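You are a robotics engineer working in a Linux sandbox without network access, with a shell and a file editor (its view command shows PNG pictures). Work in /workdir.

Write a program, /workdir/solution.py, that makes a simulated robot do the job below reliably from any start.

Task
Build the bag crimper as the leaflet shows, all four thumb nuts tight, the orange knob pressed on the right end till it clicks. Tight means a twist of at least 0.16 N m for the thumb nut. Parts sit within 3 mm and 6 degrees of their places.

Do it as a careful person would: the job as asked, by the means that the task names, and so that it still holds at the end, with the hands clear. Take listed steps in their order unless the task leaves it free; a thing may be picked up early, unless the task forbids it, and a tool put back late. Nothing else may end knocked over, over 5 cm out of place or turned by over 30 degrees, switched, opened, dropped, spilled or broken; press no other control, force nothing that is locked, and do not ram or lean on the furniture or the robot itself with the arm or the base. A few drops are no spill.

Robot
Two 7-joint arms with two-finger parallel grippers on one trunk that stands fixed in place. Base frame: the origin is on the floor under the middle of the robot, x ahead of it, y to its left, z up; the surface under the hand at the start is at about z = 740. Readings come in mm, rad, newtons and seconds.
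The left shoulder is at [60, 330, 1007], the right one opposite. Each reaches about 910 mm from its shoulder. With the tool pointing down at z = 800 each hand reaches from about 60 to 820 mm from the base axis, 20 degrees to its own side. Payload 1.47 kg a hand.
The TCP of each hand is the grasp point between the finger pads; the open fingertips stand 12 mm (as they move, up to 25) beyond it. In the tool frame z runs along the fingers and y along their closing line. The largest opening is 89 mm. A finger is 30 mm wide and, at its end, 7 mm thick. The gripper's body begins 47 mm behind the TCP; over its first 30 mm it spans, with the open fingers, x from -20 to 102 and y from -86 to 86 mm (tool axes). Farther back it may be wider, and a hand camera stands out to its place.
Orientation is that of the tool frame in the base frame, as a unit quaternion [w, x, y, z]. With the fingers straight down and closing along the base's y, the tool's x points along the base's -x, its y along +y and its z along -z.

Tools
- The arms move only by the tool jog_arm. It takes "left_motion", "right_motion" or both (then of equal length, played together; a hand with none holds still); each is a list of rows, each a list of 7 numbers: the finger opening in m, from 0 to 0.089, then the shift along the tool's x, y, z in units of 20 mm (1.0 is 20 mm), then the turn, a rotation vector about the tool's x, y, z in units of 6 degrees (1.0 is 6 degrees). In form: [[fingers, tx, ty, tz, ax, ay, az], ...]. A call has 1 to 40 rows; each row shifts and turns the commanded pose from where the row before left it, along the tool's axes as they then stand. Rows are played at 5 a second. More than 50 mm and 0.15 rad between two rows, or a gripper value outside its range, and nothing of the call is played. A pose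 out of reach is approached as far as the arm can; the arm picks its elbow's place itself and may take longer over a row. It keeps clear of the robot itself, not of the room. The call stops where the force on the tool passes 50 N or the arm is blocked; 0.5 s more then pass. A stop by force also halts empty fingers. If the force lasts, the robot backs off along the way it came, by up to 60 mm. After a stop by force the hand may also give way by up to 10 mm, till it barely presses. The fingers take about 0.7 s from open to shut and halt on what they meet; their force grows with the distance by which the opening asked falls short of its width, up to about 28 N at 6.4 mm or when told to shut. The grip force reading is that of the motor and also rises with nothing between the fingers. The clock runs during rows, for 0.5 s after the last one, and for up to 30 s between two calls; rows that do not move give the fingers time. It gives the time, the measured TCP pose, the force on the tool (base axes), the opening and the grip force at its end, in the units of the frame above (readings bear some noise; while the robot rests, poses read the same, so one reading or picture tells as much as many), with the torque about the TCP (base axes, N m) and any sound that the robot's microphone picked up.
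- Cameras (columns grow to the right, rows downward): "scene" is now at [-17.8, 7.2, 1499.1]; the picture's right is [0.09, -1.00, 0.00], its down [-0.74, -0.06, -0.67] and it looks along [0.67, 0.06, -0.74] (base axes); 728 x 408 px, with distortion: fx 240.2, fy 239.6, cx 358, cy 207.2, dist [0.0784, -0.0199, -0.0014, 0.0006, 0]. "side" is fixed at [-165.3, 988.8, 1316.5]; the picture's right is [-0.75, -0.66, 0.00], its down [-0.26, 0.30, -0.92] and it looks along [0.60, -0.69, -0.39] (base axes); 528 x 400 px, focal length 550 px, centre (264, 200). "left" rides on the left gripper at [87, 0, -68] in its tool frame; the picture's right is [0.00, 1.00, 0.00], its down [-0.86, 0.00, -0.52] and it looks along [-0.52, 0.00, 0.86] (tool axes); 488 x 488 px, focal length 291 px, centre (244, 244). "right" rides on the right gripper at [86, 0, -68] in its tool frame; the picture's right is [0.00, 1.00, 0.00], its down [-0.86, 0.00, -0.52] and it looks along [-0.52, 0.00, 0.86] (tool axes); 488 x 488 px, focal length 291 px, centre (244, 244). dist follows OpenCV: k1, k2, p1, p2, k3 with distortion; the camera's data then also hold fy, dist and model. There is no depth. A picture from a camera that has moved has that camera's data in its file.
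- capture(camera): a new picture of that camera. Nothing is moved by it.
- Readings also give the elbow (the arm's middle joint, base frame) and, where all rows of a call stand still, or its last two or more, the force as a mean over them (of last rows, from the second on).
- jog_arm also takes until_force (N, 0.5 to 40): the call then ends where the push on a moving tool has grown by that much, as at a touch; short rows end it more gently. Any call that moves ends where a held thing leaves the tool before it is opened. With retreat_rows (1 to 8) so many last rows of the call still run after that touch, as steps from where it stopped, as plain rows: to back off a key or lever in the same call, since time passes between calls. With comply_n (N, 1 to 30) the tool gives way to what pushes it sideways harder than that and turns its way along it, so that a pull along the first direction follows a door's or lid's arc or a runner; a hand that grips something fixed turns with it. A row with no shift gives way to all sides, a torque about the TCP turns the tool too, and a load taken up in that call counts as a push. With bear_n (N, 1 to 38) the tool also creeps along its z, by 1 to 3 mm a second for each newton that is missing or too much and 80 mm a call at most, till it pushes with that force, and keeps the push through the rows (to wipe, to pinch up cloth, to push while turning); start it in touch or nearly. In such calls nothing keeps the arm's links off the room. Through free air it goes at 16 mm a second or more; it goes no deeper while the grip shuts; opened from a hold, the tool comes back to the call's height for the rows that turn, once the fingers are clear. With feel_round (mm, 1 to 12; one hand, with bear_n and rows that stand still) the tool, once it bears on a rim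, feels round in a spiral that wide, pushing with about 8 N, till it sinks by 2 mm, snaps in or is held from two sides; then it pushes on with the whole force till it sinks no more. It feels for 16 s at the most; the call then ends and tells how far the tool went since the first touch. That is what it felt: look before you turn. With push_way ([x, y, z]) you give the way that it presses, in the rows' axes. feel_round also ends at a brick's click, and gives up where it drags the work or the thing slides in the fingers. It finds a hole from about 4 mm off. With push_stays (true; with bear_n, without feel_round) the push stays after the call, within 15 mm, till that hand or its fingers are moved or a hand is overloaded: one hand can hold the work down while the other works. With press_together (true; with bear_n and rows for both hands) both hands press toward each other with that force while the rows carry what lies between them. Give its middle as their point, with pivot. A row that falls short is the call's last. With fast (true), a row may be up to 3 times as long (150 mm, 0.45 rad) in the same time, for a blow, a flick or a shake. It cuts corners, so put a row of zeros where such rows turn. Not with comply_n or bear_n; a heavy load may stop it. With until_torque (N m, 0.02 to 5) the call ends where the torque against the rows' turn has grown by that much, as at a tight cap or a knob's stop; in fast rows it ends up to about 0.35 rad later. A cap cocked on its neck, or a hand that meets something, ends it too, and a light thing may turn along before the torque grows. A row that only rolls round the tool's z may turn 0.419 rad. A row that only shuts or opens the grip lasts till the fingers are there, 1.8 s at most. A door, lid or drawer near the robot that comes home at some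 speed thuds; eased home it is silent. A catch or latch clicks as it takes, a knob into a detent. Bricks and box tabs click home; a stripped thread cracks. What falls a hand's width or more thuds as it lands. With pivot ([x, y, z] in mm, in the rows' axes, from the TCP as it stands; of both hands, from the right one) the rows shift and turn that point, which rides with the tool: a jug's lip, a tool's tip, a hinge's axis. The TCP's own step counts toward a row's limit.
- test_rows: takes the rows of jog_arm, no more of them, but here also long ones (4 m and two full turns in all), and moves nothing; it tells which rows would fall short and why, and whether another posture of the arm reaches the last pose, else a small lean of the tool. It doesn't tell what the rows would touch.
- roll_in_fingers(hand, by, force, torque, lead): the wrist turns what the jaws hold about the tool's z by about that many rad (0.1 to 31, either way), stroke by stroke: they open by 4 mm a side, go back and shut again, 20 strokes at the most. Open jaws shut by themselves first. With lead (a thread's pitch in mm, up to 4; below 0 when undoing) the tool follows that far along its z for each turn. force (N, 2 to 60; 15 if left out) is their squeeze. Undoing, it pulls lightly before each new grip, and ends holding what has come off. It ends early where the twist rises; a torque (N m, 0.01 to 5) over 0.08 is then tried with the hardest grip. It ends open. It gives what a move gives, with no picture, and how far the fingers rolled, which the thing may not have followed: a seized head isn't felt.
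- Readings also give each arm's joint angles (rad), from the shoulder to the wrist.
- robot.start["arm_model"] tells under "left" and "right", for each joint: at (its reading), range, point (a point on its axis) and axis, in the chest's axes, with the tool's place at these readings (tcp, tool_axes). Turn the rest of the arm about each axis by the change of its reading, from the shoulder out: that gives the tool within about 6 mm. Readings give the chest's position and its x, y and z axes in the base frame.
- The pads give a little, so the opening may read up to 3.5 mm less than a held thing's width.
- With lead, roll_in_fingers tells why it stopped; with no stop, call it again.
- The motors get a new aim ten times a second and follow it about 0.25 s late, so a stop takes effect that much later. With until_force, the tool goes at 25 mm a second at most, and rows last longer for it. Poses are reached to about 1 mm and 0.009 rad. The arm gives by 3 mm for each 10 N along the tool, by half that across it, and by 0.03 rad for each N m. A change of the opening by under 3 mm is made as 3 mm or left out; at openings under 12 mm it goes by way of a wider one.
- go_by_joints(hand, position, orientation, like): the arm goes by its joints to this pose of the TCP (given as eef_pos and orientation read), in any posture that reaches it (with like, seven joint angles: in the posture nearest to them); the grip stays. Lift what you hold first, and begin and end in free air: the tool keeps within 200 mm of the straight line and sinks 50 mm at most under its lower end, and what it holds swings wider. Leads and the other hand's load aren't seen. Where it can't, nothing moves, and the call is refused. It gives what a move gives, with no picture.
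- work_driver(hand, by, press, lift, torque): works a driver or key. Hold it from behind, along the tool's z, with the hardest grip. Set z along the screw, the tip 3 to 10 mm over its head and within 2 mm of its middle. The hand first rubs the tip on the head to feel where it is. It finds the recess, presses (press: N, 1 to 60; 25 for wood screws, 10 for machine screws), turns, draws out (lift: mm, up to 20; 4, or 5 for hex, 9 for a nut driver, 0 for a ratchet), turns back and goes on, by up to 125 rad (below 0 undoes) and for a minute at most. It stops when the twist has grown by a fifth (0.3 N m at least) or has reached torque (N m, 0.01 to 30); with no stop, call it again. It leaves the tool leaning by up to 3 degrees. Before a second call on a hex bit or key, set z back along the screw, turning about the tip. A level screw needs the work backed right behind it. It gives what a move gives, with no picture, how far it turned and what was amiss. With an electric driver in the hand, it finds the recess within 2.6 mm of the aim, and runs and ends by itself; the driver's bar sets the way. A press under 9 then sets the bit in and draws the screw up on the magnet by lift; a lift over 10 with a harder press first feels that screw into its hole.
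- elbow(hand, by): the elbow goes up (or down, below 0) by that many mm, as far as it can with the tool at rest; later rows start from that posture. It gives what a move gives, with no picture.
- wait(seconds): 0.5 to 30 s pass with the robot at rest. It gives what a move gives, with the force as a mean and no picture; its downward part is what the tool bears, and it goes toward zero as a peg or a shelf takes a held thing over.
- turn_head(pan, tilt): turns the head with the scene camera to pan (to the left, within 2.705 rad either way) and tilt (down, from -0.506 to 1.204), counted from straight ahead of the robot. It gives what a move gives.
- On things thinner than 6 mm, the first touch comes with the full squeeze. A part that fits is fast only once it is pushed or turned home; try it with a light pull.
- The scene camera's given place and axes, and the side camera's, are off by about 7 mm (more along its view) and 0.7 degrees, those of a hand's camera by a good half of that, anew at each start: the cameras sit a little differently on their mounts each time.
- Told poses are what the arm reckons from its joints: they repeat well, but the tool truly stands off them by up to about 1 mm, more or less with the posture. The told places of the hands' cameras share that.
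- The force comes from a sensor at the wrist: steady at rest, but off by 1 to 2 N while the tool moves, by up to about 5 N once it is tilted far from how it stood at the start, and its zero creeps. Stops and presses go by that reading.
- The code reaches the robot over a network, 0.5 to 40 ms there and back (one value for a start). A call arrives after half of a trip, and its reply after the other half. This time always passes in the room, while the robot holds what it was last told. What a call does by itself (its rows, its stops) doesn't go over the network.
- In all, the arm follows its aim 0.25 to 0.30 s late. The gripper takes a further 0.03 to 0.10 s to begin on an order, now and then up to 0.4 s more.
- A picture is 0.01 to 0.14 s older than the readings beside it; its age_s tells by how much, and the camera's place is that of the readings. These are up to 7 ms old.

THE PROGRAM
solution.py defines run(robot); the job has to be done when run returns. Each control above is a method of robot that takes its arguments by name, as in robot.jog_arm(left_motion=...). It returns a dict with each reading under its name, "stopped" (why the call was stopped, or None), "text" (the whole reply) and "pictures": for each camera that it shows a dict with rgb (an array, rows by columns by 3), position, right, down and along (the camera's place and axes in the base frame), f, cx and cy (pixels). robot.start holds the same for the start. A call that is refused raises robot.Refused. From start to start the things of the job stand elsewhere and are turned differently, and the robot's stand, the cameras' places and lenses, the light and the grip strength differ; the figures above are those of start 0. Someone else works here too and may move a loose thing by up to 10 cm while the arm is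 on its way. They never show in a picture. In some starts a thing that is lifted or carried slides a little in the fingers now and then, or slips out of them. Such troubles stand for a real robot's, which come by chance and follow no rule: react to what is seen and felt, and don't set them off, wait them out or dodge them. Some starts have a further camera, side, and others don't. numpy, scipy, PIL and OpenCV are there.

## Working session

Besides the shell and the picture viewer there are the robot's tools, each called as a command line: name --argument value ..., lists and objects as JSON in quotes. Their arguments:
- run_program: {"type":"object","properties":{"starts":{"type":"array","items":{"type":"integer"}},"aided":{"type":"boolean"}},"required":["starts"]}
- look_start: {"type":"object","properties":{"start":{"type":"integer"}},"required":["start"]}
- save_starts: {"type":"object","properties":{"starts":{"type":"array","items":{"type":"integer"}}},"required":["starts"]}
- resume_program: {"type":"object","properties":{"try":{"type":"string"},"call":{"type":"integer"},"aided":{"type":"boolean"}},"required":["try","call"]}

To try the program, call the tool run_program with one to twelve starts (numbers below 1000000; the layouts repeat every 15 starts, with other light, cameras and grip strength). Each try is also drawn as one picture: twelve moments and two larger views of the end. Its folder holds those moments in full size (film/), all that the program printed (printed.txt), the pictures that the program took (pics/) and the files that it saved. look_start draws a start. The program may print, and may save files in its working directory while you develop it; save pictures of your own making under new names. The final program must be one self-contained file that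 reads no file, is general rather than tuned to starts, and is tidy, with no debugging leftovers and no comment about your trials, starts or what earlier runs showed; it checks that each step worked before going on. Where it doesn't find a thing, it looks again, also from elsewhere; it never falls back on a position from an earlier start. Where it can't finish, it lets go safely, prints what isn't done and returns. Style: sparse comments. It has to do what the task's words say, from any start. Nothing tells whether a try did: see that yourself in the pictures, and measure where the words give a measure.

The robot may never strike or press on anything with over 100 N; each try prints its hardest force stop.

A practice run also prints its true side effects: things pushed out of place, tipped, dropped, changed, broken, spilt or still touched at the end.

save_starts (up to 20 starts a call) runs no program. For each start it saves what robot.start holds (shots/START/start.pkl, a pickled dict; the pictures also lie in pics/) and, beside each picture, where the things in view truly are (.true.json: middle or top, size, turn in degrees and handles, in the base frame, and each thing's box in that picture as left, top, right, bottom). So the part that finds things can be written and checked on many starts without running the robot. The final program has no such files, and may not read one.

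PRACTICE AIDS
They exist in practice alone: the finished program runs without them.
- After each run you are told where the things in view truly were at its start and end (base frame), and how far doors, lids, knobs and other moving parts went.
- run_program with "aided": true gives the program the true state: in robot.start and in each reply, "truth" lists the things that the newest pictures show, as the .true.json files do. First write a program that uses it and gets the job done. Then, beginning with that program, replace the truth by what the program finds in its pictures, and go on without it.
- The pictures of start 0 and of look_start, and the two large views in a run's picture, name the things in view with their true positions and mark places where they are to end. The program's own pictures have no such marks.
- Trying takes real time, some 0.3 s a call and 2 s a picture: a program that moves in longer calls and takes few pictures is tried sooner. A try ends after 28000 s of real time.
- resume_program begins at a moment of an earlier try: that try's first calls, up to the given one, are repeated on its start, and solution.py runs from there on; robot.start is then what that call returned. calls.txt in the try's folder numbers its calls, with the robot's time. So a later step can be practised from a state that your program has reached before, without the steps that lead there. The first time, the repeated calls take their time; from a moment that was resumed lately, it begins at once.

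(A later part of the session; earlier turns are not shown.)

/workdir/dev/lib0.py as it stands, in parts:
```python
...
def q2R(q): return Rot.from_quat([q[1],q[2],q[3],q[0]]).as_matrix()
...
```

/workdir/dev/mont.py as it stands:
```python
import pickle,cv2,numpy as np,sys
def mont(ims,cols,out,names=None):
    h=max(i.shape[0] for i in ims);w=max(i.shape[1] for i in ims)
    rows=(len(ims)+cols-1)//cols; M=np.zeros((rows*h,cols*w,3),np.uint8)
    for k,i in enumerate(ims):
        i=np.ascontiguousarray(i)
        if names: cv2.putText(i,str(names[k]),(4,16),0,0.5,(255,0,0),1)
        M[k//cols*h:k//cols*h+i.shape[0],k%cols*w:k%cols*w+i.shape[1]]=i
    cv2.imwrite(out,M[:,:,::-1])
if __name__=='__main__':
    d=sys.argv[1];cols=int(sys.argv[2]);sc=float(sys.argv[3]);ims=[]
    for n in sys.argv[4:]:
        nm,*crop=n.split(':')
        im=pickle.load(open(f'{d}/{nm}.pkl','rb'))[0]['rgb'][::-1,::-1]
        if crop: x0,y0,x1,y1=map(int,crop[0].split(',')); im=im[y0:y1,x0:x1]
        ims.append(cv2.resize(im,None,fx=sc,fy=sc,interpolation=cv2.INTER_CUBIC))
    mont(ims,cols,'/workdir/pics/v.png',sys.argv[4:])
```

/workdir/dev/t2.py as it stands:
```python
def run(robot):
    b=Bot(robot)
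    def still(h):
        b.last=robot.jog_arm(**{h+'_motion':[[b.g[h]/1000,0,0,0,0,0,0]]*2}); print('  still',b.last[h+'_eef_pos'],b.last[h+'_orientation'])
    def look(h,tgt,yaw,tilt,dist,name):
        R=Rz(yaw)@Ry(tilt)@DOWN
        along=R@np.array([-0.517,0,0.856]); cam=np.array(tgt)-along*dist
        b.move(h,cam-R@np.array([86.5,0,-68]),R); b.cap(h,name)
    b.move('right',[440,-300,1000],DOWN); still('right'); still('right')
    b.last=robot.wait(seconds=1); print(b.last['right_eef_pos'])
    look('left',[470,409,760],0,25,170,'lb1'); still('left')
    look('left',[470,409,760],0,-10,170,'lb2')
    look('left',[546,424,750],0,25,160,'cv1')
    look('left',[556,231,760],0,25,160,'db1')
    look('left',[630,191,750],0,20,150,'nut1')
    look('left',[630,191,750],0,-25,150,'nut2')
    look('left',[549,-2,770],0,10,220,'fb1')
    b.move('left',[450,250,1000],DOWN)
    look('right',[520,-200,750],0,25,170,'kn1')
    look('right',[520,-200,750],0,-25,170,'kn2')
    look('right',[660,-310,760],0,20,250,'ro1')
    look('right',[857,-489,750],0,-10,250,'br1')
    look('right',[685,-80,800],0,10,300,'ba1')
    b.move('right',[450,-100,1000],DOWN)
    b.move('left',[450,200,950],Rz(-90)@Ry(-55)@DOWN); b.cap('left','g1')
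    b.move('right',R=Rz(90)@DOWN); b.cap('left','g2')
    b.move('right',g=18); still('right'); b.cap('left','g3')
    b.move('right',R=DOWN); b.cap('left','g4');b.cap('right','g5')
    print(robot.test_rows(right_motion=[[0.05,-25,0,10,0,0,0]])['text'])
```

run_program --starts '[0]' --aided true

```text
start 0: the program ran to its end; ended at 101 s after 70 calls; force stops 0; side effects: none; picture: runs/004_start0/film.png
truly, at the start (base frame, mm): crimper base middle [685.0, -80.0, 810.0], turned -98.0 degrees; feed block middle [549.0, -2.0, 762.0], turned -98.0 degrees; lower bearing middle [470.0, 409.0, 755.0], turned -165.0 degrees; lower bearing middle [857.0, 167.0, 755.0], turned 85.0 degrees; double bearing middle [735.0, 111.0, 755.0], turned 21.0 degrees; double bearing middle [556.0, 231.0, 755.0], turned -116.0 degrees; bearing cover middle [546.0, 424.0, 749.0], turned 37.0 degrees; bearing cover middle [652.0, 408.0, 749.0], turned 2.0 degrees; long axle roller middle [686.0, -281.0, 764.0], turned -89.0 degrees; pink roller middle [699.0, -343.0, 764.0], turned -89.0 degrees; spring sleeve middle [490.0, 306.0, 750.0], turned 78.0 degrees; spring sleeve middle [647.0, 97.0, 750.0], turned 158.0 degrees; spring sleeve middle [680.0, 147.0, 750.0], turned -114.0 degrees; spring sleeve middle [505.0, 107.0, 750.0], turned -149.0 degrees; crimper bridge middle [857.0, -489.0, 747.0], turned -13.0 degrees; thumb nut middle [630.0, 191.0, 748.0], turned -11.0 degrees
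truly, at the end (base frame, mm): crimper base middle [685.0, -80.0, 810.0], turned -98.0 degrees; feed block middle [549.0, -2.0, 762.0], turned -98.0 degrees; lower bearing middle [470.0, 409.0, 755.0], turned -165.0 degrees; lower bearing middle [857.0, 167.0, 755.0], turned 85.0 degrees; double bearing middle [735.0, 111.0, 755.0], turned 21.0 degrees; double bearing middle [556.0, 231.0, 755.0], turned -116.0 degrees; bearing cover middle [546.0, 424.0, 749.0], turned 37.0 degrees; bearing cover middle [652.0, 408.0, 749.0], turned 2.0 degrees; long axle roller middle [686.0, -281.0, 764.0], turned -89.0 degrees; pink roller middle [699.0, -343.0, 764.0], turned -89.0 degrees; spring sleeve middle [490.0, 306.0, 750.0], turned 78.0 degrees; spring sleeve middle [647.0, 97.0, 750.0], turned 158.0 degrees; spring sleeve middle [680.0, 147.0, 750.0], turned -114.0 degrees; spring sleeve middle [505.0, 107.0, 750.0], turned -149.0 degrees; crimper bridge middle [857.0, -489.0, 747.0], turned -13.0 degrees; thumb nut middle [630.0, 191.0, 748.0], turned -11.0 degrees
6298055 969.18853787] [7.89412125]
no ik [692.34020678 -46.28206986 936.48724549] [66.22718374]
go left [643.  49. 964.] err [ 0.   0.4 -0.2] [-0.11  0.22  0.07] dq 0.03 None dt 5.9
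go left [ 450  350 1000] err [-0.6  0.4  0.3] [-0.23 -0.34  0.  ] dq 0.02 None dt 3.2
move left [ 449.4  350.4 1000.3] err [ 0.2 -0.1  0.2] [0. 0. 0.] F [0.3, -0.3, 0.2] open 59.8 None t 42.0
59.8
move left [ 449.6  350.3 1000.5] err [0. 0. 0.] [0. 0. 0.] F [0.2, -0.4, 0.0] open 40.1 None t 44.4
40.1
move left [ 449.6  350.3 1000.5] err [0. 0. 0.] [0. 0. 0.] F [0.0, -0.3, 0.0] open 27.9 None t 46.9
27.9
move left [ 449.6  350.3 1000.5] err [0. 0. 0.] [0. 0. 0.] F [0.1, -0.4, 0.4] open 18.0 None t 49.4
18.0
move left [ 449.6  350.3 1000.5] err [0. 0. 0.] [0. 0. 0.] F [0.3, -0.3, 0.1] open 0.0 None t 51.8
0.0
move left [ 449.6  350.3 1000.5] err [0. 0. 0.] [0. 0. 0.] F [0.2, -0.4, 0.2] open 88.7 None t 54.7
go right [ 550 -250 1000] err [-0.1  0.7 -0.8] [-0.   -0.11  0.11] dq 0.11 None dt 1.4
go right [ 611. -100.  979.] err [-0.5  0.1 -0.1] [-0.23  0.    0.11] dq 0.03 None dt 4.0
go right [ 680. -200.  964.] err [0.5 0.5 0.1] [-0.18  0.22  0.26] dq 0.04 None dt 5.7
no ik [765.29611006 -81.43345483 971.55163207] [91.13935285]
go right [680. -65. 988.] err [-0.1 -0.1 -0.3] [-0.18  0.07  0.09] dq 0.02 None dt 4.0
go right [ 748. -310.  932.] err [ 0.4 -0.5  0. ] [-0.11  0.   -0.23] dq 0.01 None dt 2.2
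go right [ 690. -358.  915.] err [ 0.   0.  -0.1] [-0.   -0.16 -0.16] dq 0.03 None dt 2.4
go right [ 690. -262.  915.] err [0.1 0.4 0.4] [ 0.08 -0.08 -0.08] dq 0.02 None dt 4.1
go right [ 537. -200.  853.] err [-0.6 -0.6  0.3] [ 0.11 -0.11 -0.23] dq 0.04 None dt 2.7
go right [ 520. -151.  821.] err [0.2 0.4 0. ] [-0.1  -0.06  0.1 ] dq 0.02 None dt 1.9
no ik [ 907.09798859 -461.11573503  869.82706446] [218.61587864]
no ik [ 811.96992961 -506.38960527  904.56      ] [53.70976605]
go right [ 450 -150 1000] err [0.1 0.2 0.4] [-0.23 -0.34  0.  ] dq 0.02 None dt 2.2
go left [ 450  250 1000] err [ 0.  -0.8 -0.1] [-0.   -0.11  0.  ] dq 0.01 None dt 1.1
go left [ 450  130 1060] err [0. 0. 0.] [ 0.19 -0.02 -0.11] dq 0.01 None dt 4.0
go right [ 450 -150 1000] err [ 0.1 -0.2 -0.1] [ 0.08 -0.08  0.16] dq 0.01 None dt 2.5
move right [ 450.1 -150.2  999.9] err [-0.1  0.2 -0.1] [0. 0. 0.] F [-0.3, 0.0, 0.0] open 17.7 None t 94.2
go right [ 450 -150 1000] err [-0.1  0.  -0.3] [ 0.11 -0.11  0.23] dq 0.07 None dt 2.5
go right [ 450 -150 1000] err [-0.2  0.2 -0.4] [ 0.24 -0.08  0.  ] dq 0.05 None dt 2.5
```

```bash
cd /workdir; ls runs/004_start0/*.pkl | xargs -n1 basename | tr '\n' ' '; grep -v "^go\|^move" runs/004_start0/printed.txt | head -20; python3 dev/mont.py runs/004_start0 4 0.95 G1 G2 G3 G4 F89 F40 F18 F0
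```

```text
F0.pkl F18.pkl F28.pkl F40.pkl F60.pkl F89.pkl G1.pkl G2.pkl G3.pkl G4.pkl G5.pkl L1.pkl L12.pkl L2.pkl L3.pkl L4.pkl L5.pkl L6.pkl L7.pkl L8.pkl L9.pkl R0.pkl R1.pkl R3.pkl R4.pkl R5.pkl R6.pkl R7.pkl R8.pkl .02, -0.01, 0.0]
right_opening: 88.7
right_grip_force: 0.0
right_joint angles: [-0.326, -0.394, -0.014, 2.334, -0.003, 1.199, -0.337]
right_elbow: [-1.1, -310.1, 1298.2]
chest position: [0.0, -0.0, 1007.0]
chest axes: [[1.0, 0.0, 0.0], [0.0, 1.0, 0.0], [0.0, 0.0, 1.0]]
head pan, tilt: [0.086, 0.833]
no ik [562.43701945 300.         929.18853787] [13.93300153]
no ik [660.         -77.56298055 969.18853787] [7.89412125]
no ik [692.34020678 -46.28206986 936.48724549] [66.22718374]
59.8
40.1
27.9
18.0
0.0
no ik [765.29611006 -81.43345483 971.55163207] [91.13935285]
no ik [ 907.09798859 -461.11573503  869.82706446] [218.61587864]
no ik [ 811.96992961 -506.38960527  904.56      ] [53.70976605]
```

View /workdir/pics/v.png

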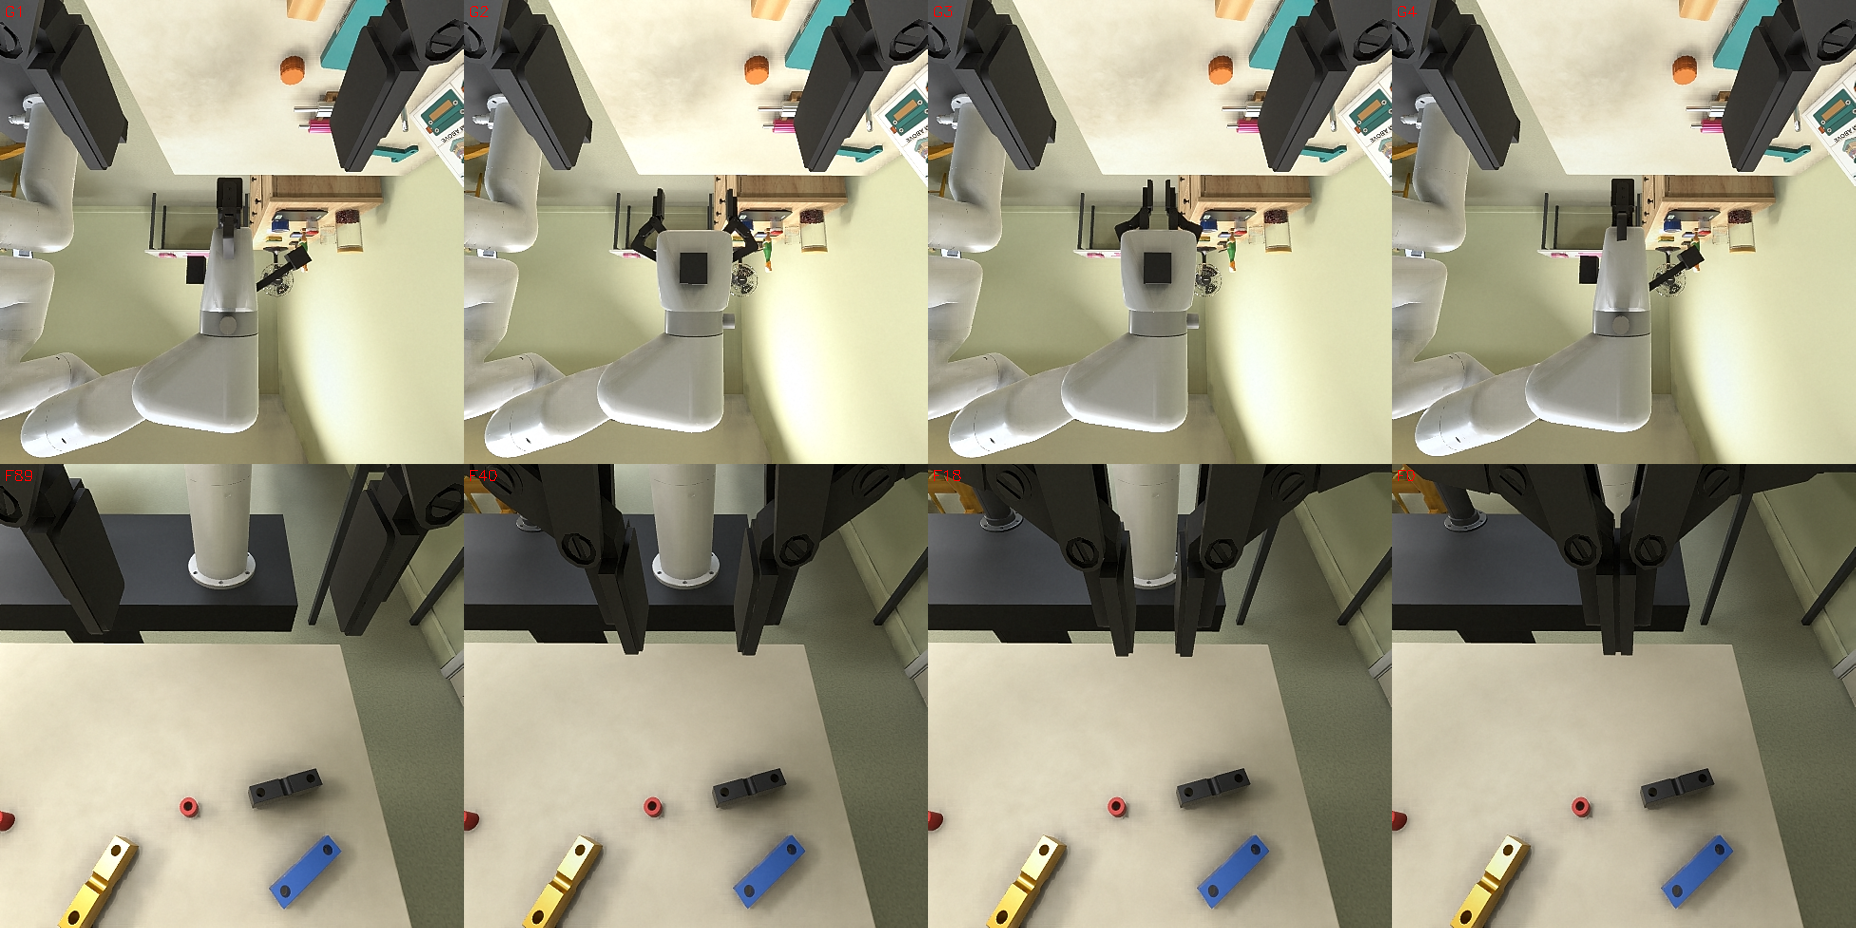

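```bash
cd /workdir; python3 - <<'E'
import pickle,numpy as np,sys,cv2
sys.path.insert(0,'dev')
from lib0 import *
from mont import mont
ims=[]
for n,ax in (('G4',0),('G2',1),('G3',1)):
    c,d,_=pickle.load(open(f'runs/004_start0/{n}.pkl','rb'))
    R=q2R(d['right_orientation']);p=np.array(d['right_eef_pos'])
    S=3
    u,v=np.meshgrid(np.arange(-110*S,120*S)/S,np.arange(-200*S,40*S)/S)
    T=np.zeros(u.shape+(3,));T[...,ax]=u;T[...,2]=v
    W=T@R.T+p-c['position']
    z=W@c['along'];x=W@c['right']/z*c['f']+c['cx']-.5;y=W@c['down']/z*c['f']+c['cy']-.5
    im=cv2.remap(c['rgb'],x.astype('f'),y.astype('f'),cv2.INTER_CUBIC)
    for k in range(-100,120,20):
        cv2.line(im,((k+110)*S,0),((k+110)*S,999),(255,0,0) if k else (0,255,255),1);cv2.putText(im,str(k),((k+110)*S,715),0,.4,(0,0,255))
    for k in range(-200,40,20):
        cv2.line(im,(0,(k+200)*S),(999,(k+200)*S),(255,0,0) if k else (0,255,255),1);cv2.putText(im,str(k),(0,(k+200)*S),0,.4,(0,0,255))
    ims.append(im)
mont(ims,3,'pics/v.png')
E
```

```text
(no output)
```

View /workdir/pics/v.png

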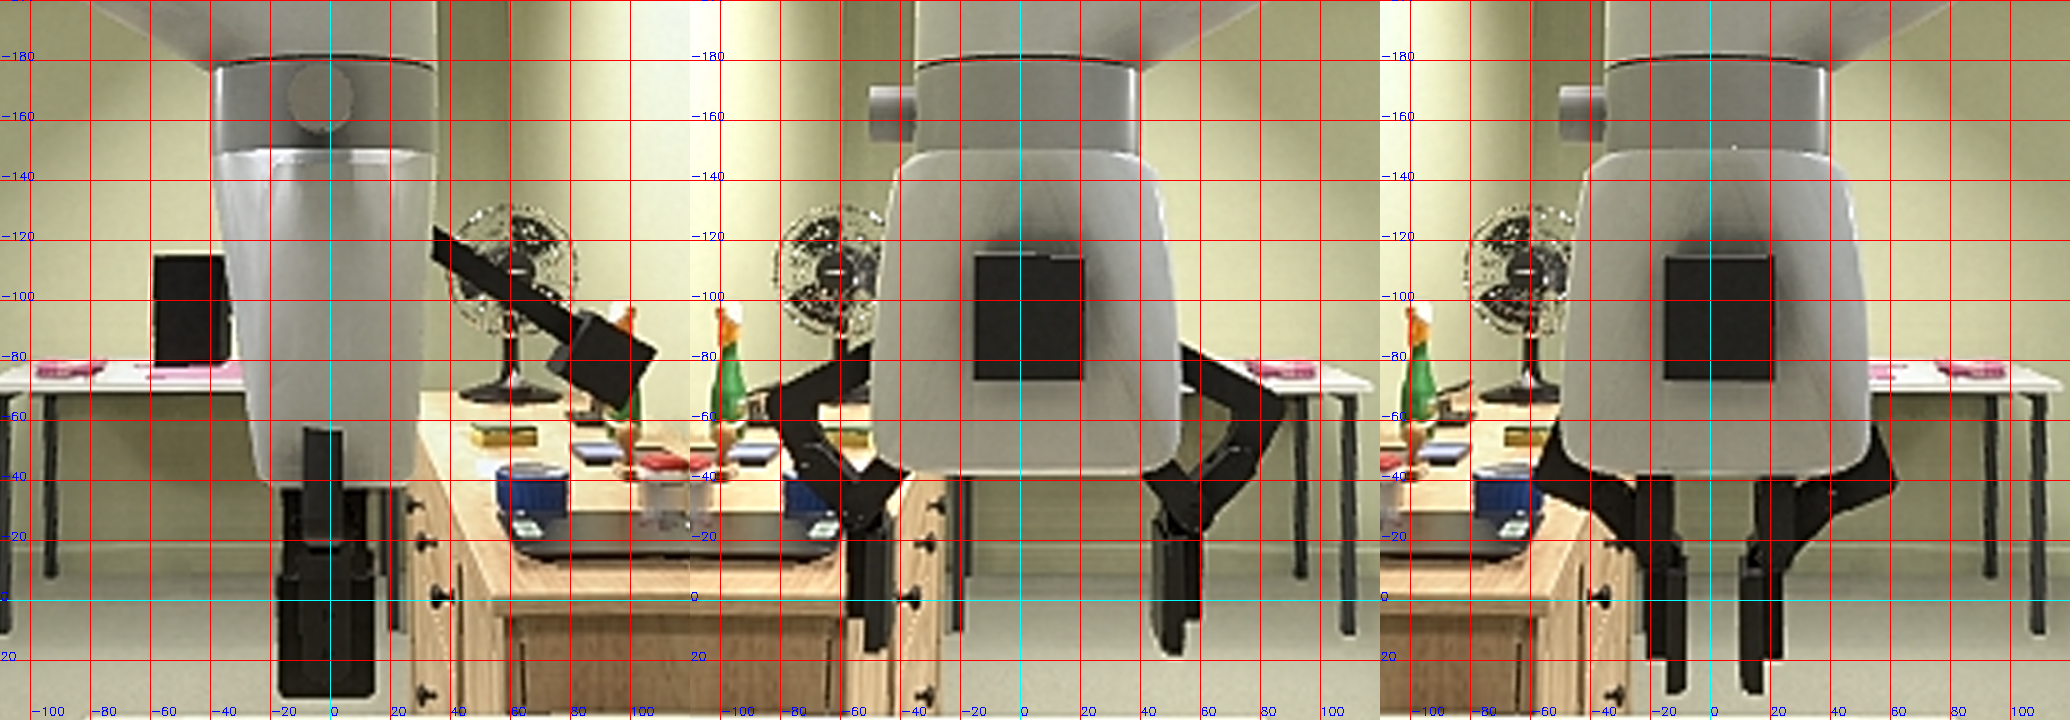

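```bash
cd /workdir; python3 - <<'E'
import pickle,numpy as np,sys,cv2
sys.path.insert(0,'dev')
from mont import mont
c,d,_=pickle.load(open(f'runs/003_start0/lb1.pkl','rb'))
im=(255*(c['rgb']/255)**0.6).astype('u1');S=5;ims=[]
for x0 in (0,338):
    a=cv2.resize(im[298:488,x0:x0+150],None,fx=S,fy=S,interpolation=cv2.INTER_CUBIC)
    for k in range(0,150,10):
        cv2.line(a,(k*S,0),(k*S,8),(255,0,0));cv2.putText(a,str(k+x0),(k*S,20),0,.35,(0,0,255))
    for k in range(2,190,10):
        cv2.line(a,(0,k*S),(8,k*S),(255,0,0));cv2.putText(a,str(k+298),(10,k*S),0,.35,(0,0,255))
    ims.append(a)
mont(ims,2,'pics/v.png')
E
```

```text
(no output)
```

View /workdir/pics/v.png

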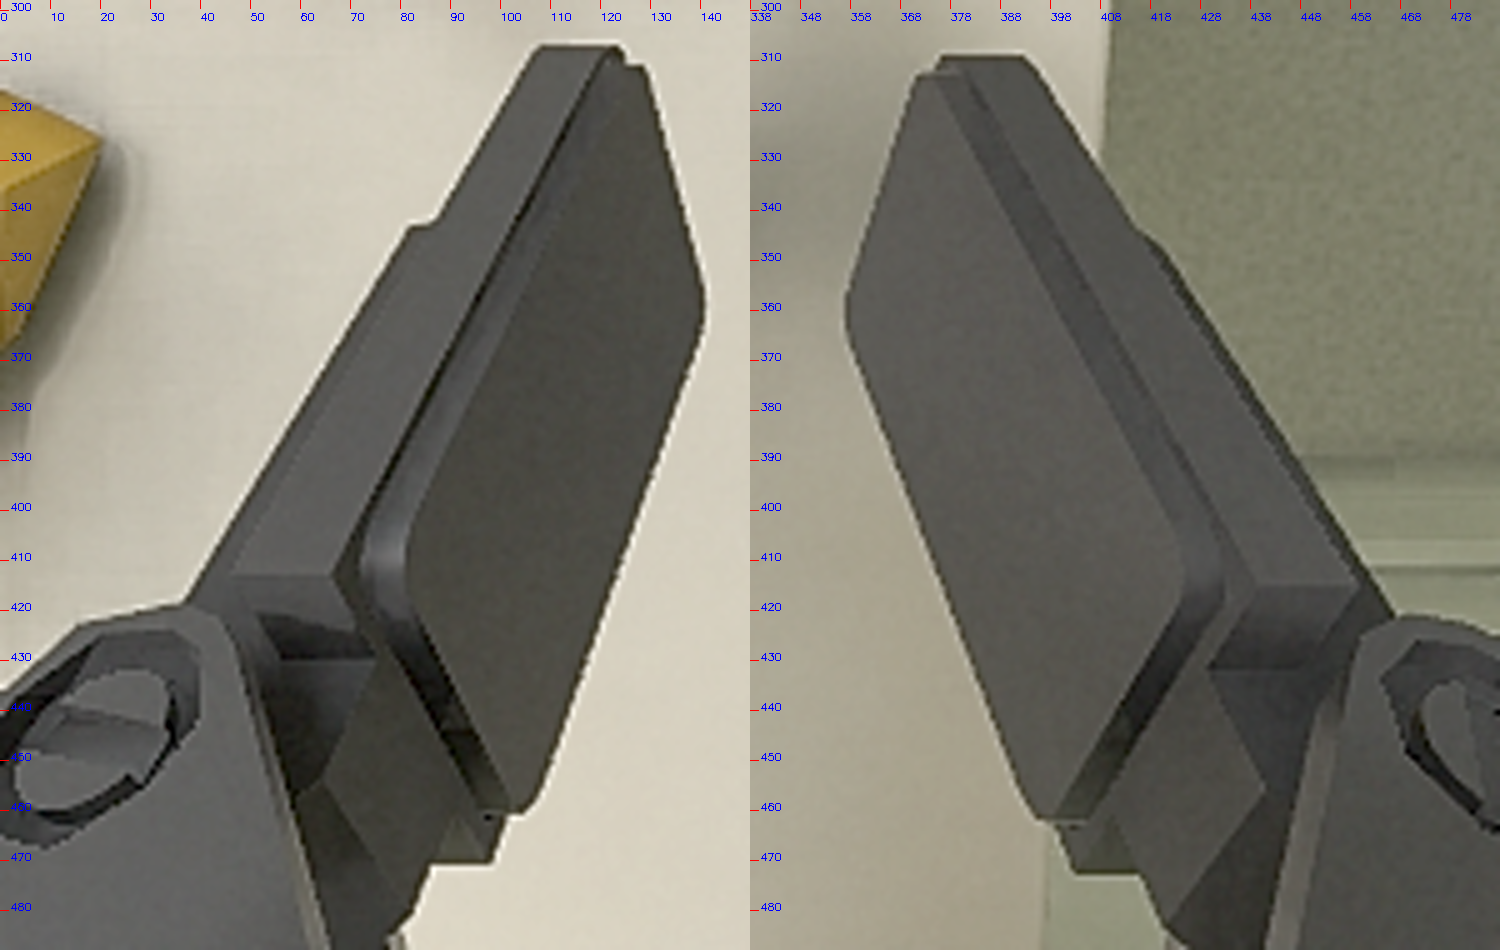

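```bash
cd /workdir; cat > dev/vis0.py <<'E'
import numpy as np, cv2, pickle
from scipy.spatial.transform import Rotation as Rot
from scipy.optimize import least_squares
def pose(p=(0,0,0),R=None):
    T=np.eye(4);T[:3,3]=p
    if R is not None:T[:3,:3]=R
    return T
def turn(axis,deg): return pose(R=Rot.from_euler(axis,deg,degrees=True).as_matrix())
def apply(T,P): return np.asarray(P)@T[:3,:3].T+T[:3,3]
inv=np.linalg.inv
def nudge(x): return pose(x[:3],Rot.from_rotvec(np.radians(x[3:])).as_matrix())
class S:
    def __init__(s,c,h,axis=None,cut=False,trim=0): s.c=np.array(c,float);s.h=np.array(h,float);s.axis=axis;s.cut=cut;s.trim=trim
    def inside(s,P,m):
        d=np.abs(P-s.c)
        if s.axis is None: return (d<s.h+m).all(-1)
        o=[i for i in range(3) if i!=s.axis]
        return (d[...,s.axis]<s.h[s.axis]+abs(m))&(np.hypot(d[...,o[0]],d[...,o[1]])<s.h[o[0]]+m)
    def blocks(s,P,eye,m):
        o=P-s.c;d=eye-P;d=np.where(np.abs(d)<1e-9,1e-9,d);h=s.h+m
        a,b=(-h-o)/d,(h-o)/d
        t0,t1=np.minimum(a,b).max(1),np.maximum(a,b).min(1)
        if s.axis is not None:
            k=[i for i in range(3) if i!=s.axis]
            A=(d[:,k]**2).sum(1);B=(d[:,k]*o[:,k]).sum(1);D=B*B-A*((o[:,k]**2).sum(1)-h[k[0]]**2)
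            r=np.sqrt(np.maximum(D,0));t0=np.maximum(t0,(-B-r)/A);t1=np.minimum(t1,(-B+r)/A)
        return (t0<t1)&(t1>0)&(t0<1)
    def edges(s,eye,n=12):
        P=[];T=[];E=np.eye(3);u=(np.arange(n)+.5)/n*2-1
        if s.axis is None:
            for a in range(3):
                if s.trim and a==2: continue
                b,c=(a+1)%3,(a+2)%3
                for sb in(-1,1):
                    for sc in(-1,1):
                        P.append(s.c+sb*s.h[b]*E[b]+sc*s.h[c]*E[c]+np.outer(u*(s.h[a]-s.trim-1),E[a]));T.append(np.tile(E[a],(n,1)))
        else:
            a=s.axis;b,c=(a+1)%3,(a+2)%3;r=s.h[b];t=np.arange(2*n)*np.pi/n
            for e in(-1,1):
                P.append(s.c+e*s.h[a]*E[a]+r*(np.outer(np.cos(t),E[b])+np.outer(np.sin(t),E[c])));T.append(np.outer(-np.sin(t),E[b])+np.outer(np.cos(t),E[c]))
            if not s.cut:
                d=eye-s.c;t0=np.arctan2(d[c],d[b]);w=np.arccos(min(1,r/np.hypot(d[b],d[c])))
                for t in(t0-w,t0+w):
                    P.append(s.c+r*(np.cos(t)*E[b]+np.sin(t)*E[c])+np.outer(u*(s.h[a]-1),E[a]));T.append(np.tile(E[a],(n,1)))
        return np.vstack(P),np.vstack(T)
def box(x,y,z0,z1,cx=0,cy=0,trim=0): return S((cx,cy,(z0+z1)/2),(x/2,y/2,(z1-z0)/2),trim=trim)
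def cyl(d,z0,z1,cx=0,cy=0,cut=False): return S((cx,cy,(z0+z1)/2),(d/2,d/2,(z1-z0)/2),2,cut)
def rod(d,x0,x1): return S(((x0+x1)/2,0,0),((x1-x0)/2,d/2,d/2),0)
def groove(d,z): return S((0,0,z),(d/2,9,d/2),1,True)
def outline(model,eye,keep=None):
    Ps,Ts,K=[],[],[]
    for s in model:
        P,T=s.edges(eye);Ps.append(P);Ts.append(T)
        if keep is None:
            ok=np.ones(len(P),bool)
            if s.cut: ok=np.any([o.inside(P,.1) for o in model if not o.cut],0)
            for o in model:
                if o is s: continue
                if o.cut: ok&=~o.inside(P,-.05)
                elif not s.cut: ok&=~o.inside(P,.1)
            K.append(ok)
    P,T=np.vstack(Ps),np.vstack(Ts)
    if keep is None:
        keep=np.concatenate(K)
        for o in model:
            if not o.cut: keep&=~o.blocks(P,eye,-.15)
    return P[keep],T[keep],keep
MOUNT=pose((86.4,0,-68.2),np.array([[0,1,0],[-.8563,0,-.5164],[-.5164,0,.8563]]).T)
MOUNT[:3,:3]=Rot.from_matrix(MOUNT[:3,:3]).as_matrix()
class V:
    def __init__(s,c):
        s.img=c['rgb'].astype('f');s.f=c['f'];s.c=np.array([c['cx'],c['cy']])-.5
        s.told=pose(c['position'],Rot.from_matrix(np.c_[c['right'],c['down'],c['along']]).as_matrix());s.T=s.told
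        s.tool=s.told@inv(MOUNT)
    def proj(s,P,T=None):
        Q=apply(inv(s.T if T is None else T),P);return Q[:,:2]/Q[:,2:]*s.f+s.c
    def search(s,P,Tn,r):
        u=s.proj(P);t=s.proj(P+Tn*.1)-u;t/=np.linalg.norm(t,axis=1)[:,None]+1e-9;n=t[:,::-1]*[1,-1]
        ss=np.arange(-r-1.5,r+1.6,.5)
        g=u[:,None,None]+ss[None,:,None,None]*n[:,None,None]+np.array([-1,0,1.])[None,None,:,None]*t[:,None,None]
        g=g.reshape(len(u),-1,2).astype('f')
        c=cv2.remap(s.img,g[...,0],g[...,1],cv2.INTER_CUBIC).reshape(len(u),len(ss),3,3).mean(2)
        e=np.linalg.norm(c[:,4:]+c[:,3:-1]-c[:,:-4]-c[:,1:-3],axis=2)/3;ss=ss[2:-2]
        m=e[:,1:-1];pk=(m>=e[:,:-2])&(m>e[:,2:])
        sc=np.where(pk,np.sqrt(m),0)*np.exp(-.5*(ss[1:-1]/(r*.8))**2)
        k=sc.argmax(1)+1;i=np.arange(len(u));a,b,c_=e[i,k-1],e[i,k],e[i,k+1]
        d=ss[k]+.25*(a-c_)/np.minimum(a-2*b+c_,-1e-6)
        ok=(sc.max(1)>0)&(b>6)&(u>5).all(1)&(u<482).all(1)
        return u+d[:,None]*n,n,np.where(ok,np.minimum(b/25,1),0)
FING=[S((0,sg*54,-18),(18,12,33)) for sg in(-1,1)]+[S((0,0,-95),(28,90,55))]+[S((0,sg*65,-45),(20,25,25)) for sg in(-1,1)]
E
cat > dev/ba.py <<'E'
import sys,glob,json;sys.path.insert(0,'/workdir/dev')
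from vis0 import *
from mont import mont
np.set_printoptions(suppress=True,linewidth=160,precision=2)
G0=dict(hp=28,hd=10.5,gr=11,sl=10.5,nut=27,nb=9,nz=5,nn=16,ph=14,sx=85,sy=22,sd=8,px=45,py=-22,pd=8,pz=24,rd=28,rl=75,ad=10,a1=120,a0=98,kd=38,kh=22,bw=26,bc=24,bh=11)
def models(g):
    holes=lambda h:[cyl(g['hd'],0,h,x,0,True) for x in(-g['hp'],g['hp'])]
    return {'lower bearing':[box(76,18,0,30),*holes(30),groove(g['gr'],30)],'double bearing':[box(76,18,0,30),*holes(30),groove(g['gr'],30),groove(g['gr'],0)],
    'bearing cover':[box(76,18,0,18),*holes(18),groove(g['gr'],0)],'spring sleeve':[cyl(18,0,20),cyl(g['sl'],0,20,cut=True)],
    'thumb nut':[cyl(g['nut'],g['nz'],16),cyl(g['nn'],0,g['nz']),cyl(g['nb'],0,16,cut=True)],'feed block':[box(140,40,0,44)],
    'crimper base':[box(220,150,0,g['ph'],trim=10)]+[cyl(g['sd'],g['ph'],139,a*g['sx'],g['sy']+b*g['hp']) for a in(-1,1) for b in(-1,1)]+[cyl(g['pd'],g['ph'],g['pz'],a*g['px'],g['py']) for a in(-1,1)],
    'long axle roller':[rod(g['rd'],-g['rl'],g['rl']),rod(g['ad'],-g['a0'],g['a1'])],'pink roller':[rod(g['rd'],-g['rl'],g['rl']),rod(g['ad'],-g['a0'],g['a0'])],
    'knob':[cyl(g['kd'],0,g['kh'])],
    'crimper bridge':[box(170,g['bw'],0,14)]+[box(g['bc'],80,0,14,a*g['sx'],trim=7) for a in(-1,1)]+[cyl(g['bh'],0,14,a*g['sx'],b*g['hp'],True) for a in(-1,1) for b in(-1,1)]}
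def things(start):
    out=[]
    for t in json.load(open(f'/workdir/shots/{start}/pics/000_scene.true.json'))['things']:
        n=t['name'];c=t['centre'];y=t['yaw'];z=740
        if 'bearing' in n:y+=90
        if 'roller' in n: y-=90; z=764
        T=pose([c[0],c[1],z])@turn('z',y)
        if 'long' in n: T=T@pose([-11,0,0])
        out.append([n,T])
    return out
def load(files):
    vs=[]
    for f in files:
        c,d,_=pickle.load(open(f,'rb'));v=V(c);v.name=f.split('/')[-1][:-4]
        v.hand=0 if np.linalg.norm(c['position']-d['left_eef_pos'])<130 else 1;v.d=d;vs.append(v)
    return vs
def visible(v,th,M,i):
    n,T=th[i];eye=v.T[:3,3];P,Tn,keep=outline(M[n],apply(inv(T),eye));W=apply(T,P);Tw=Tn@T[:3,:3].T
    Q=apply(inv(v.T),W);ok=Q[:,2]>40;u=v.proj(W);ok&=(u>5).all(1)&(u<482).all(1)
    if not ok.any(): return W[ok],Tw[ok],None
    for j,(n2,T2) in enumerate(th+[['f',v.tool]]):
        if j==i: continue
        for s in (FING if n2=='f' else M[n2]):
            if not s.cut: ok&=~s.blocks(apply(inv(T2),W),apply(inv(T2),eye),1)
    keep=keep.copy();keep[keep]=ok
    return W[ok],Tw[ok],keep
def draw(vs,th,M,sc=2,cols=2,crop=None):
    ims=[]
    for v in vs:
        im=cv2.resize(v.img.astype('u1'),None,fx=sc,fy=sc,interpolation=cv2.INTER_CUBIC)
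        for i in range(len(th)):
            W,_,_=visible(v,th,M,i)
            for u in (v.proj(W)+.5)*sc-.5: cv2.circle(im,(int(u[0]*16),int(u[1]*16)),14,(0,255,0),-1,cv2.LINE_AA,4)
        if crop: im=im[crop[1]*sc:crop[3]*sc,crop[0]*sc:crop[2]*sc]
        ims.append(im)
    mont(ims,cols,'/workdir/pics/v.png',[v.name for v in vs])
def solve(vs,th,D,G,freeG,freeP,r,use=None,maxd=420):
    M=models(G);obs=[]
    for v in vs:
        v.T=v.told@nudge(D[v.hand])
        for i in range(len(th)):
            if use and th[i][0] not in use: continue
            if np.linalg.norm(th[i][1][:3,3]-v.T[:3,3])>maxd: continue
            W,Tw,keep=visible(v,th,M,i)
            if len(W)<10: continue
            q,n,w=v.search(W,Tw,r);eye=apply(inv(th[i][1]),v.T[:3,3]);obs.append((v,i,keep,q,n,w,eye))
    def unpack(x):
        g=dict(G);g.update(zip(freeG,x[12:]));k=12+len(freeG)
        Ts=[pose([*x[k+4*i:k+4*i+2],x[k+4*i+3] if 'roller' in n else 0])@T@turn('z',x[k+4*i+2]) if freeP else T for i,(n,T) in enumerate(th)]
        return x[:12].reshape(2,6),g,Ts
    cache={}
    def res(x):
        d,g,Ts=unpack(x);key=tuple(g.values())
        if key not in cache: M=models(g);cache[key]=[outline(M[th[i][0]],eye,keep)[0] for v,i,keep,q,n,w,eye in obs]
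        dd=[nudge(a) for a in d]
        return np.concatenate([((v.proj(apply(Ts[i],P),v.told@dd[v.hand])-q)*n).sum(1)*w for (v,i,keep,q,n,w,eye),P in zip(obs,cache[key])]+[.05*(x-x0)])
    x=x0=np.r_[np.ravel(D),[G[k] for k in freeG],np.zeros(4*len(th) if freeP else 0)]
    r0=res(x);J=np.stack([(res(x+1e-3*e)-r0)/1e-3 for e in np.eye(len(x))],1);dx=np.zeros(len(x))
    for it in range(25):
        w=1/(1+((r0+J@dx)/max(.4,r/4))**2);dx=-np.linalg.solve(J.T@(J*w[:,None]),J.T@(w*r0))
    D,G,Ts=unpack(x+dx)
    for t,T in zip(th,Ts): t[1]=T
    rr=np.abs(r0+J@dx);print('r',r,'med',np.median(rr[rr>1e-6]).round(3),D[0],D[1])
    for v in vs: v.T=v.told@nudge(D[v.hand])
    return D,G
if __name__=='__main__':
    fs=sorted(glob.glob('/workdir/runs/004_start0/[LR]*.pkl'))+[f'/workdir/runs/003_start0/{n}.pkl' for n in 'lb1 lb2 cv1 db1 nut1 nut2 fb1 kn1 kn2 ro1 br1 ba1'.split()]+['/workdir/runs/002_start0/a.pkl']
    vs=load(fs);th=things(0)+[['knob',pose([537,-193,740])]];D=np.zeros((2,6));G=dict(G0)
    for r in(12,9,6,4): D,G=solve(vs,th,D,G,[],False,r,['lower bearing','double bearing','bearing cover','spring sleeve','feed block','crimper base','pink roller'])
    pickle.dump((fs,th,D,G),open('/workdir/dev/ba0.pkl','wb'))
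    draw([v for v in vs if v.name in('L9','R3','R5','br1')],th,models(G))
E
time python3 dev/ba.py
```

```text
r 12 med 1.276 [-2.43 -2.18 -0.66  0.12  0.1  -0.25] [ 0.04  0.65 -1.06 -0.18  0.25 -0.25]
r 9 med 0.87 [-2.69 -2.63 -1.09  0.09  0.11 -0.33] [-0.04  0.57 -1.21 -0.25  0.3  -0.31]
r 6 med 0.784 [-2.68 -2.67 -1.29  0.08  0.1  -0.34] [-0.11  0.53 -1.2  -0.25  0.32 -0.3 ]
r 4 med 0.708 [-2.67 -2.73 -1.39  0.06  0.1  -0.34] [-0.19  0.55 -1.13 -0.25  0.33 -0.28]
real	0m3.767s
user	0m3.539s
sys	0m0.271s
```

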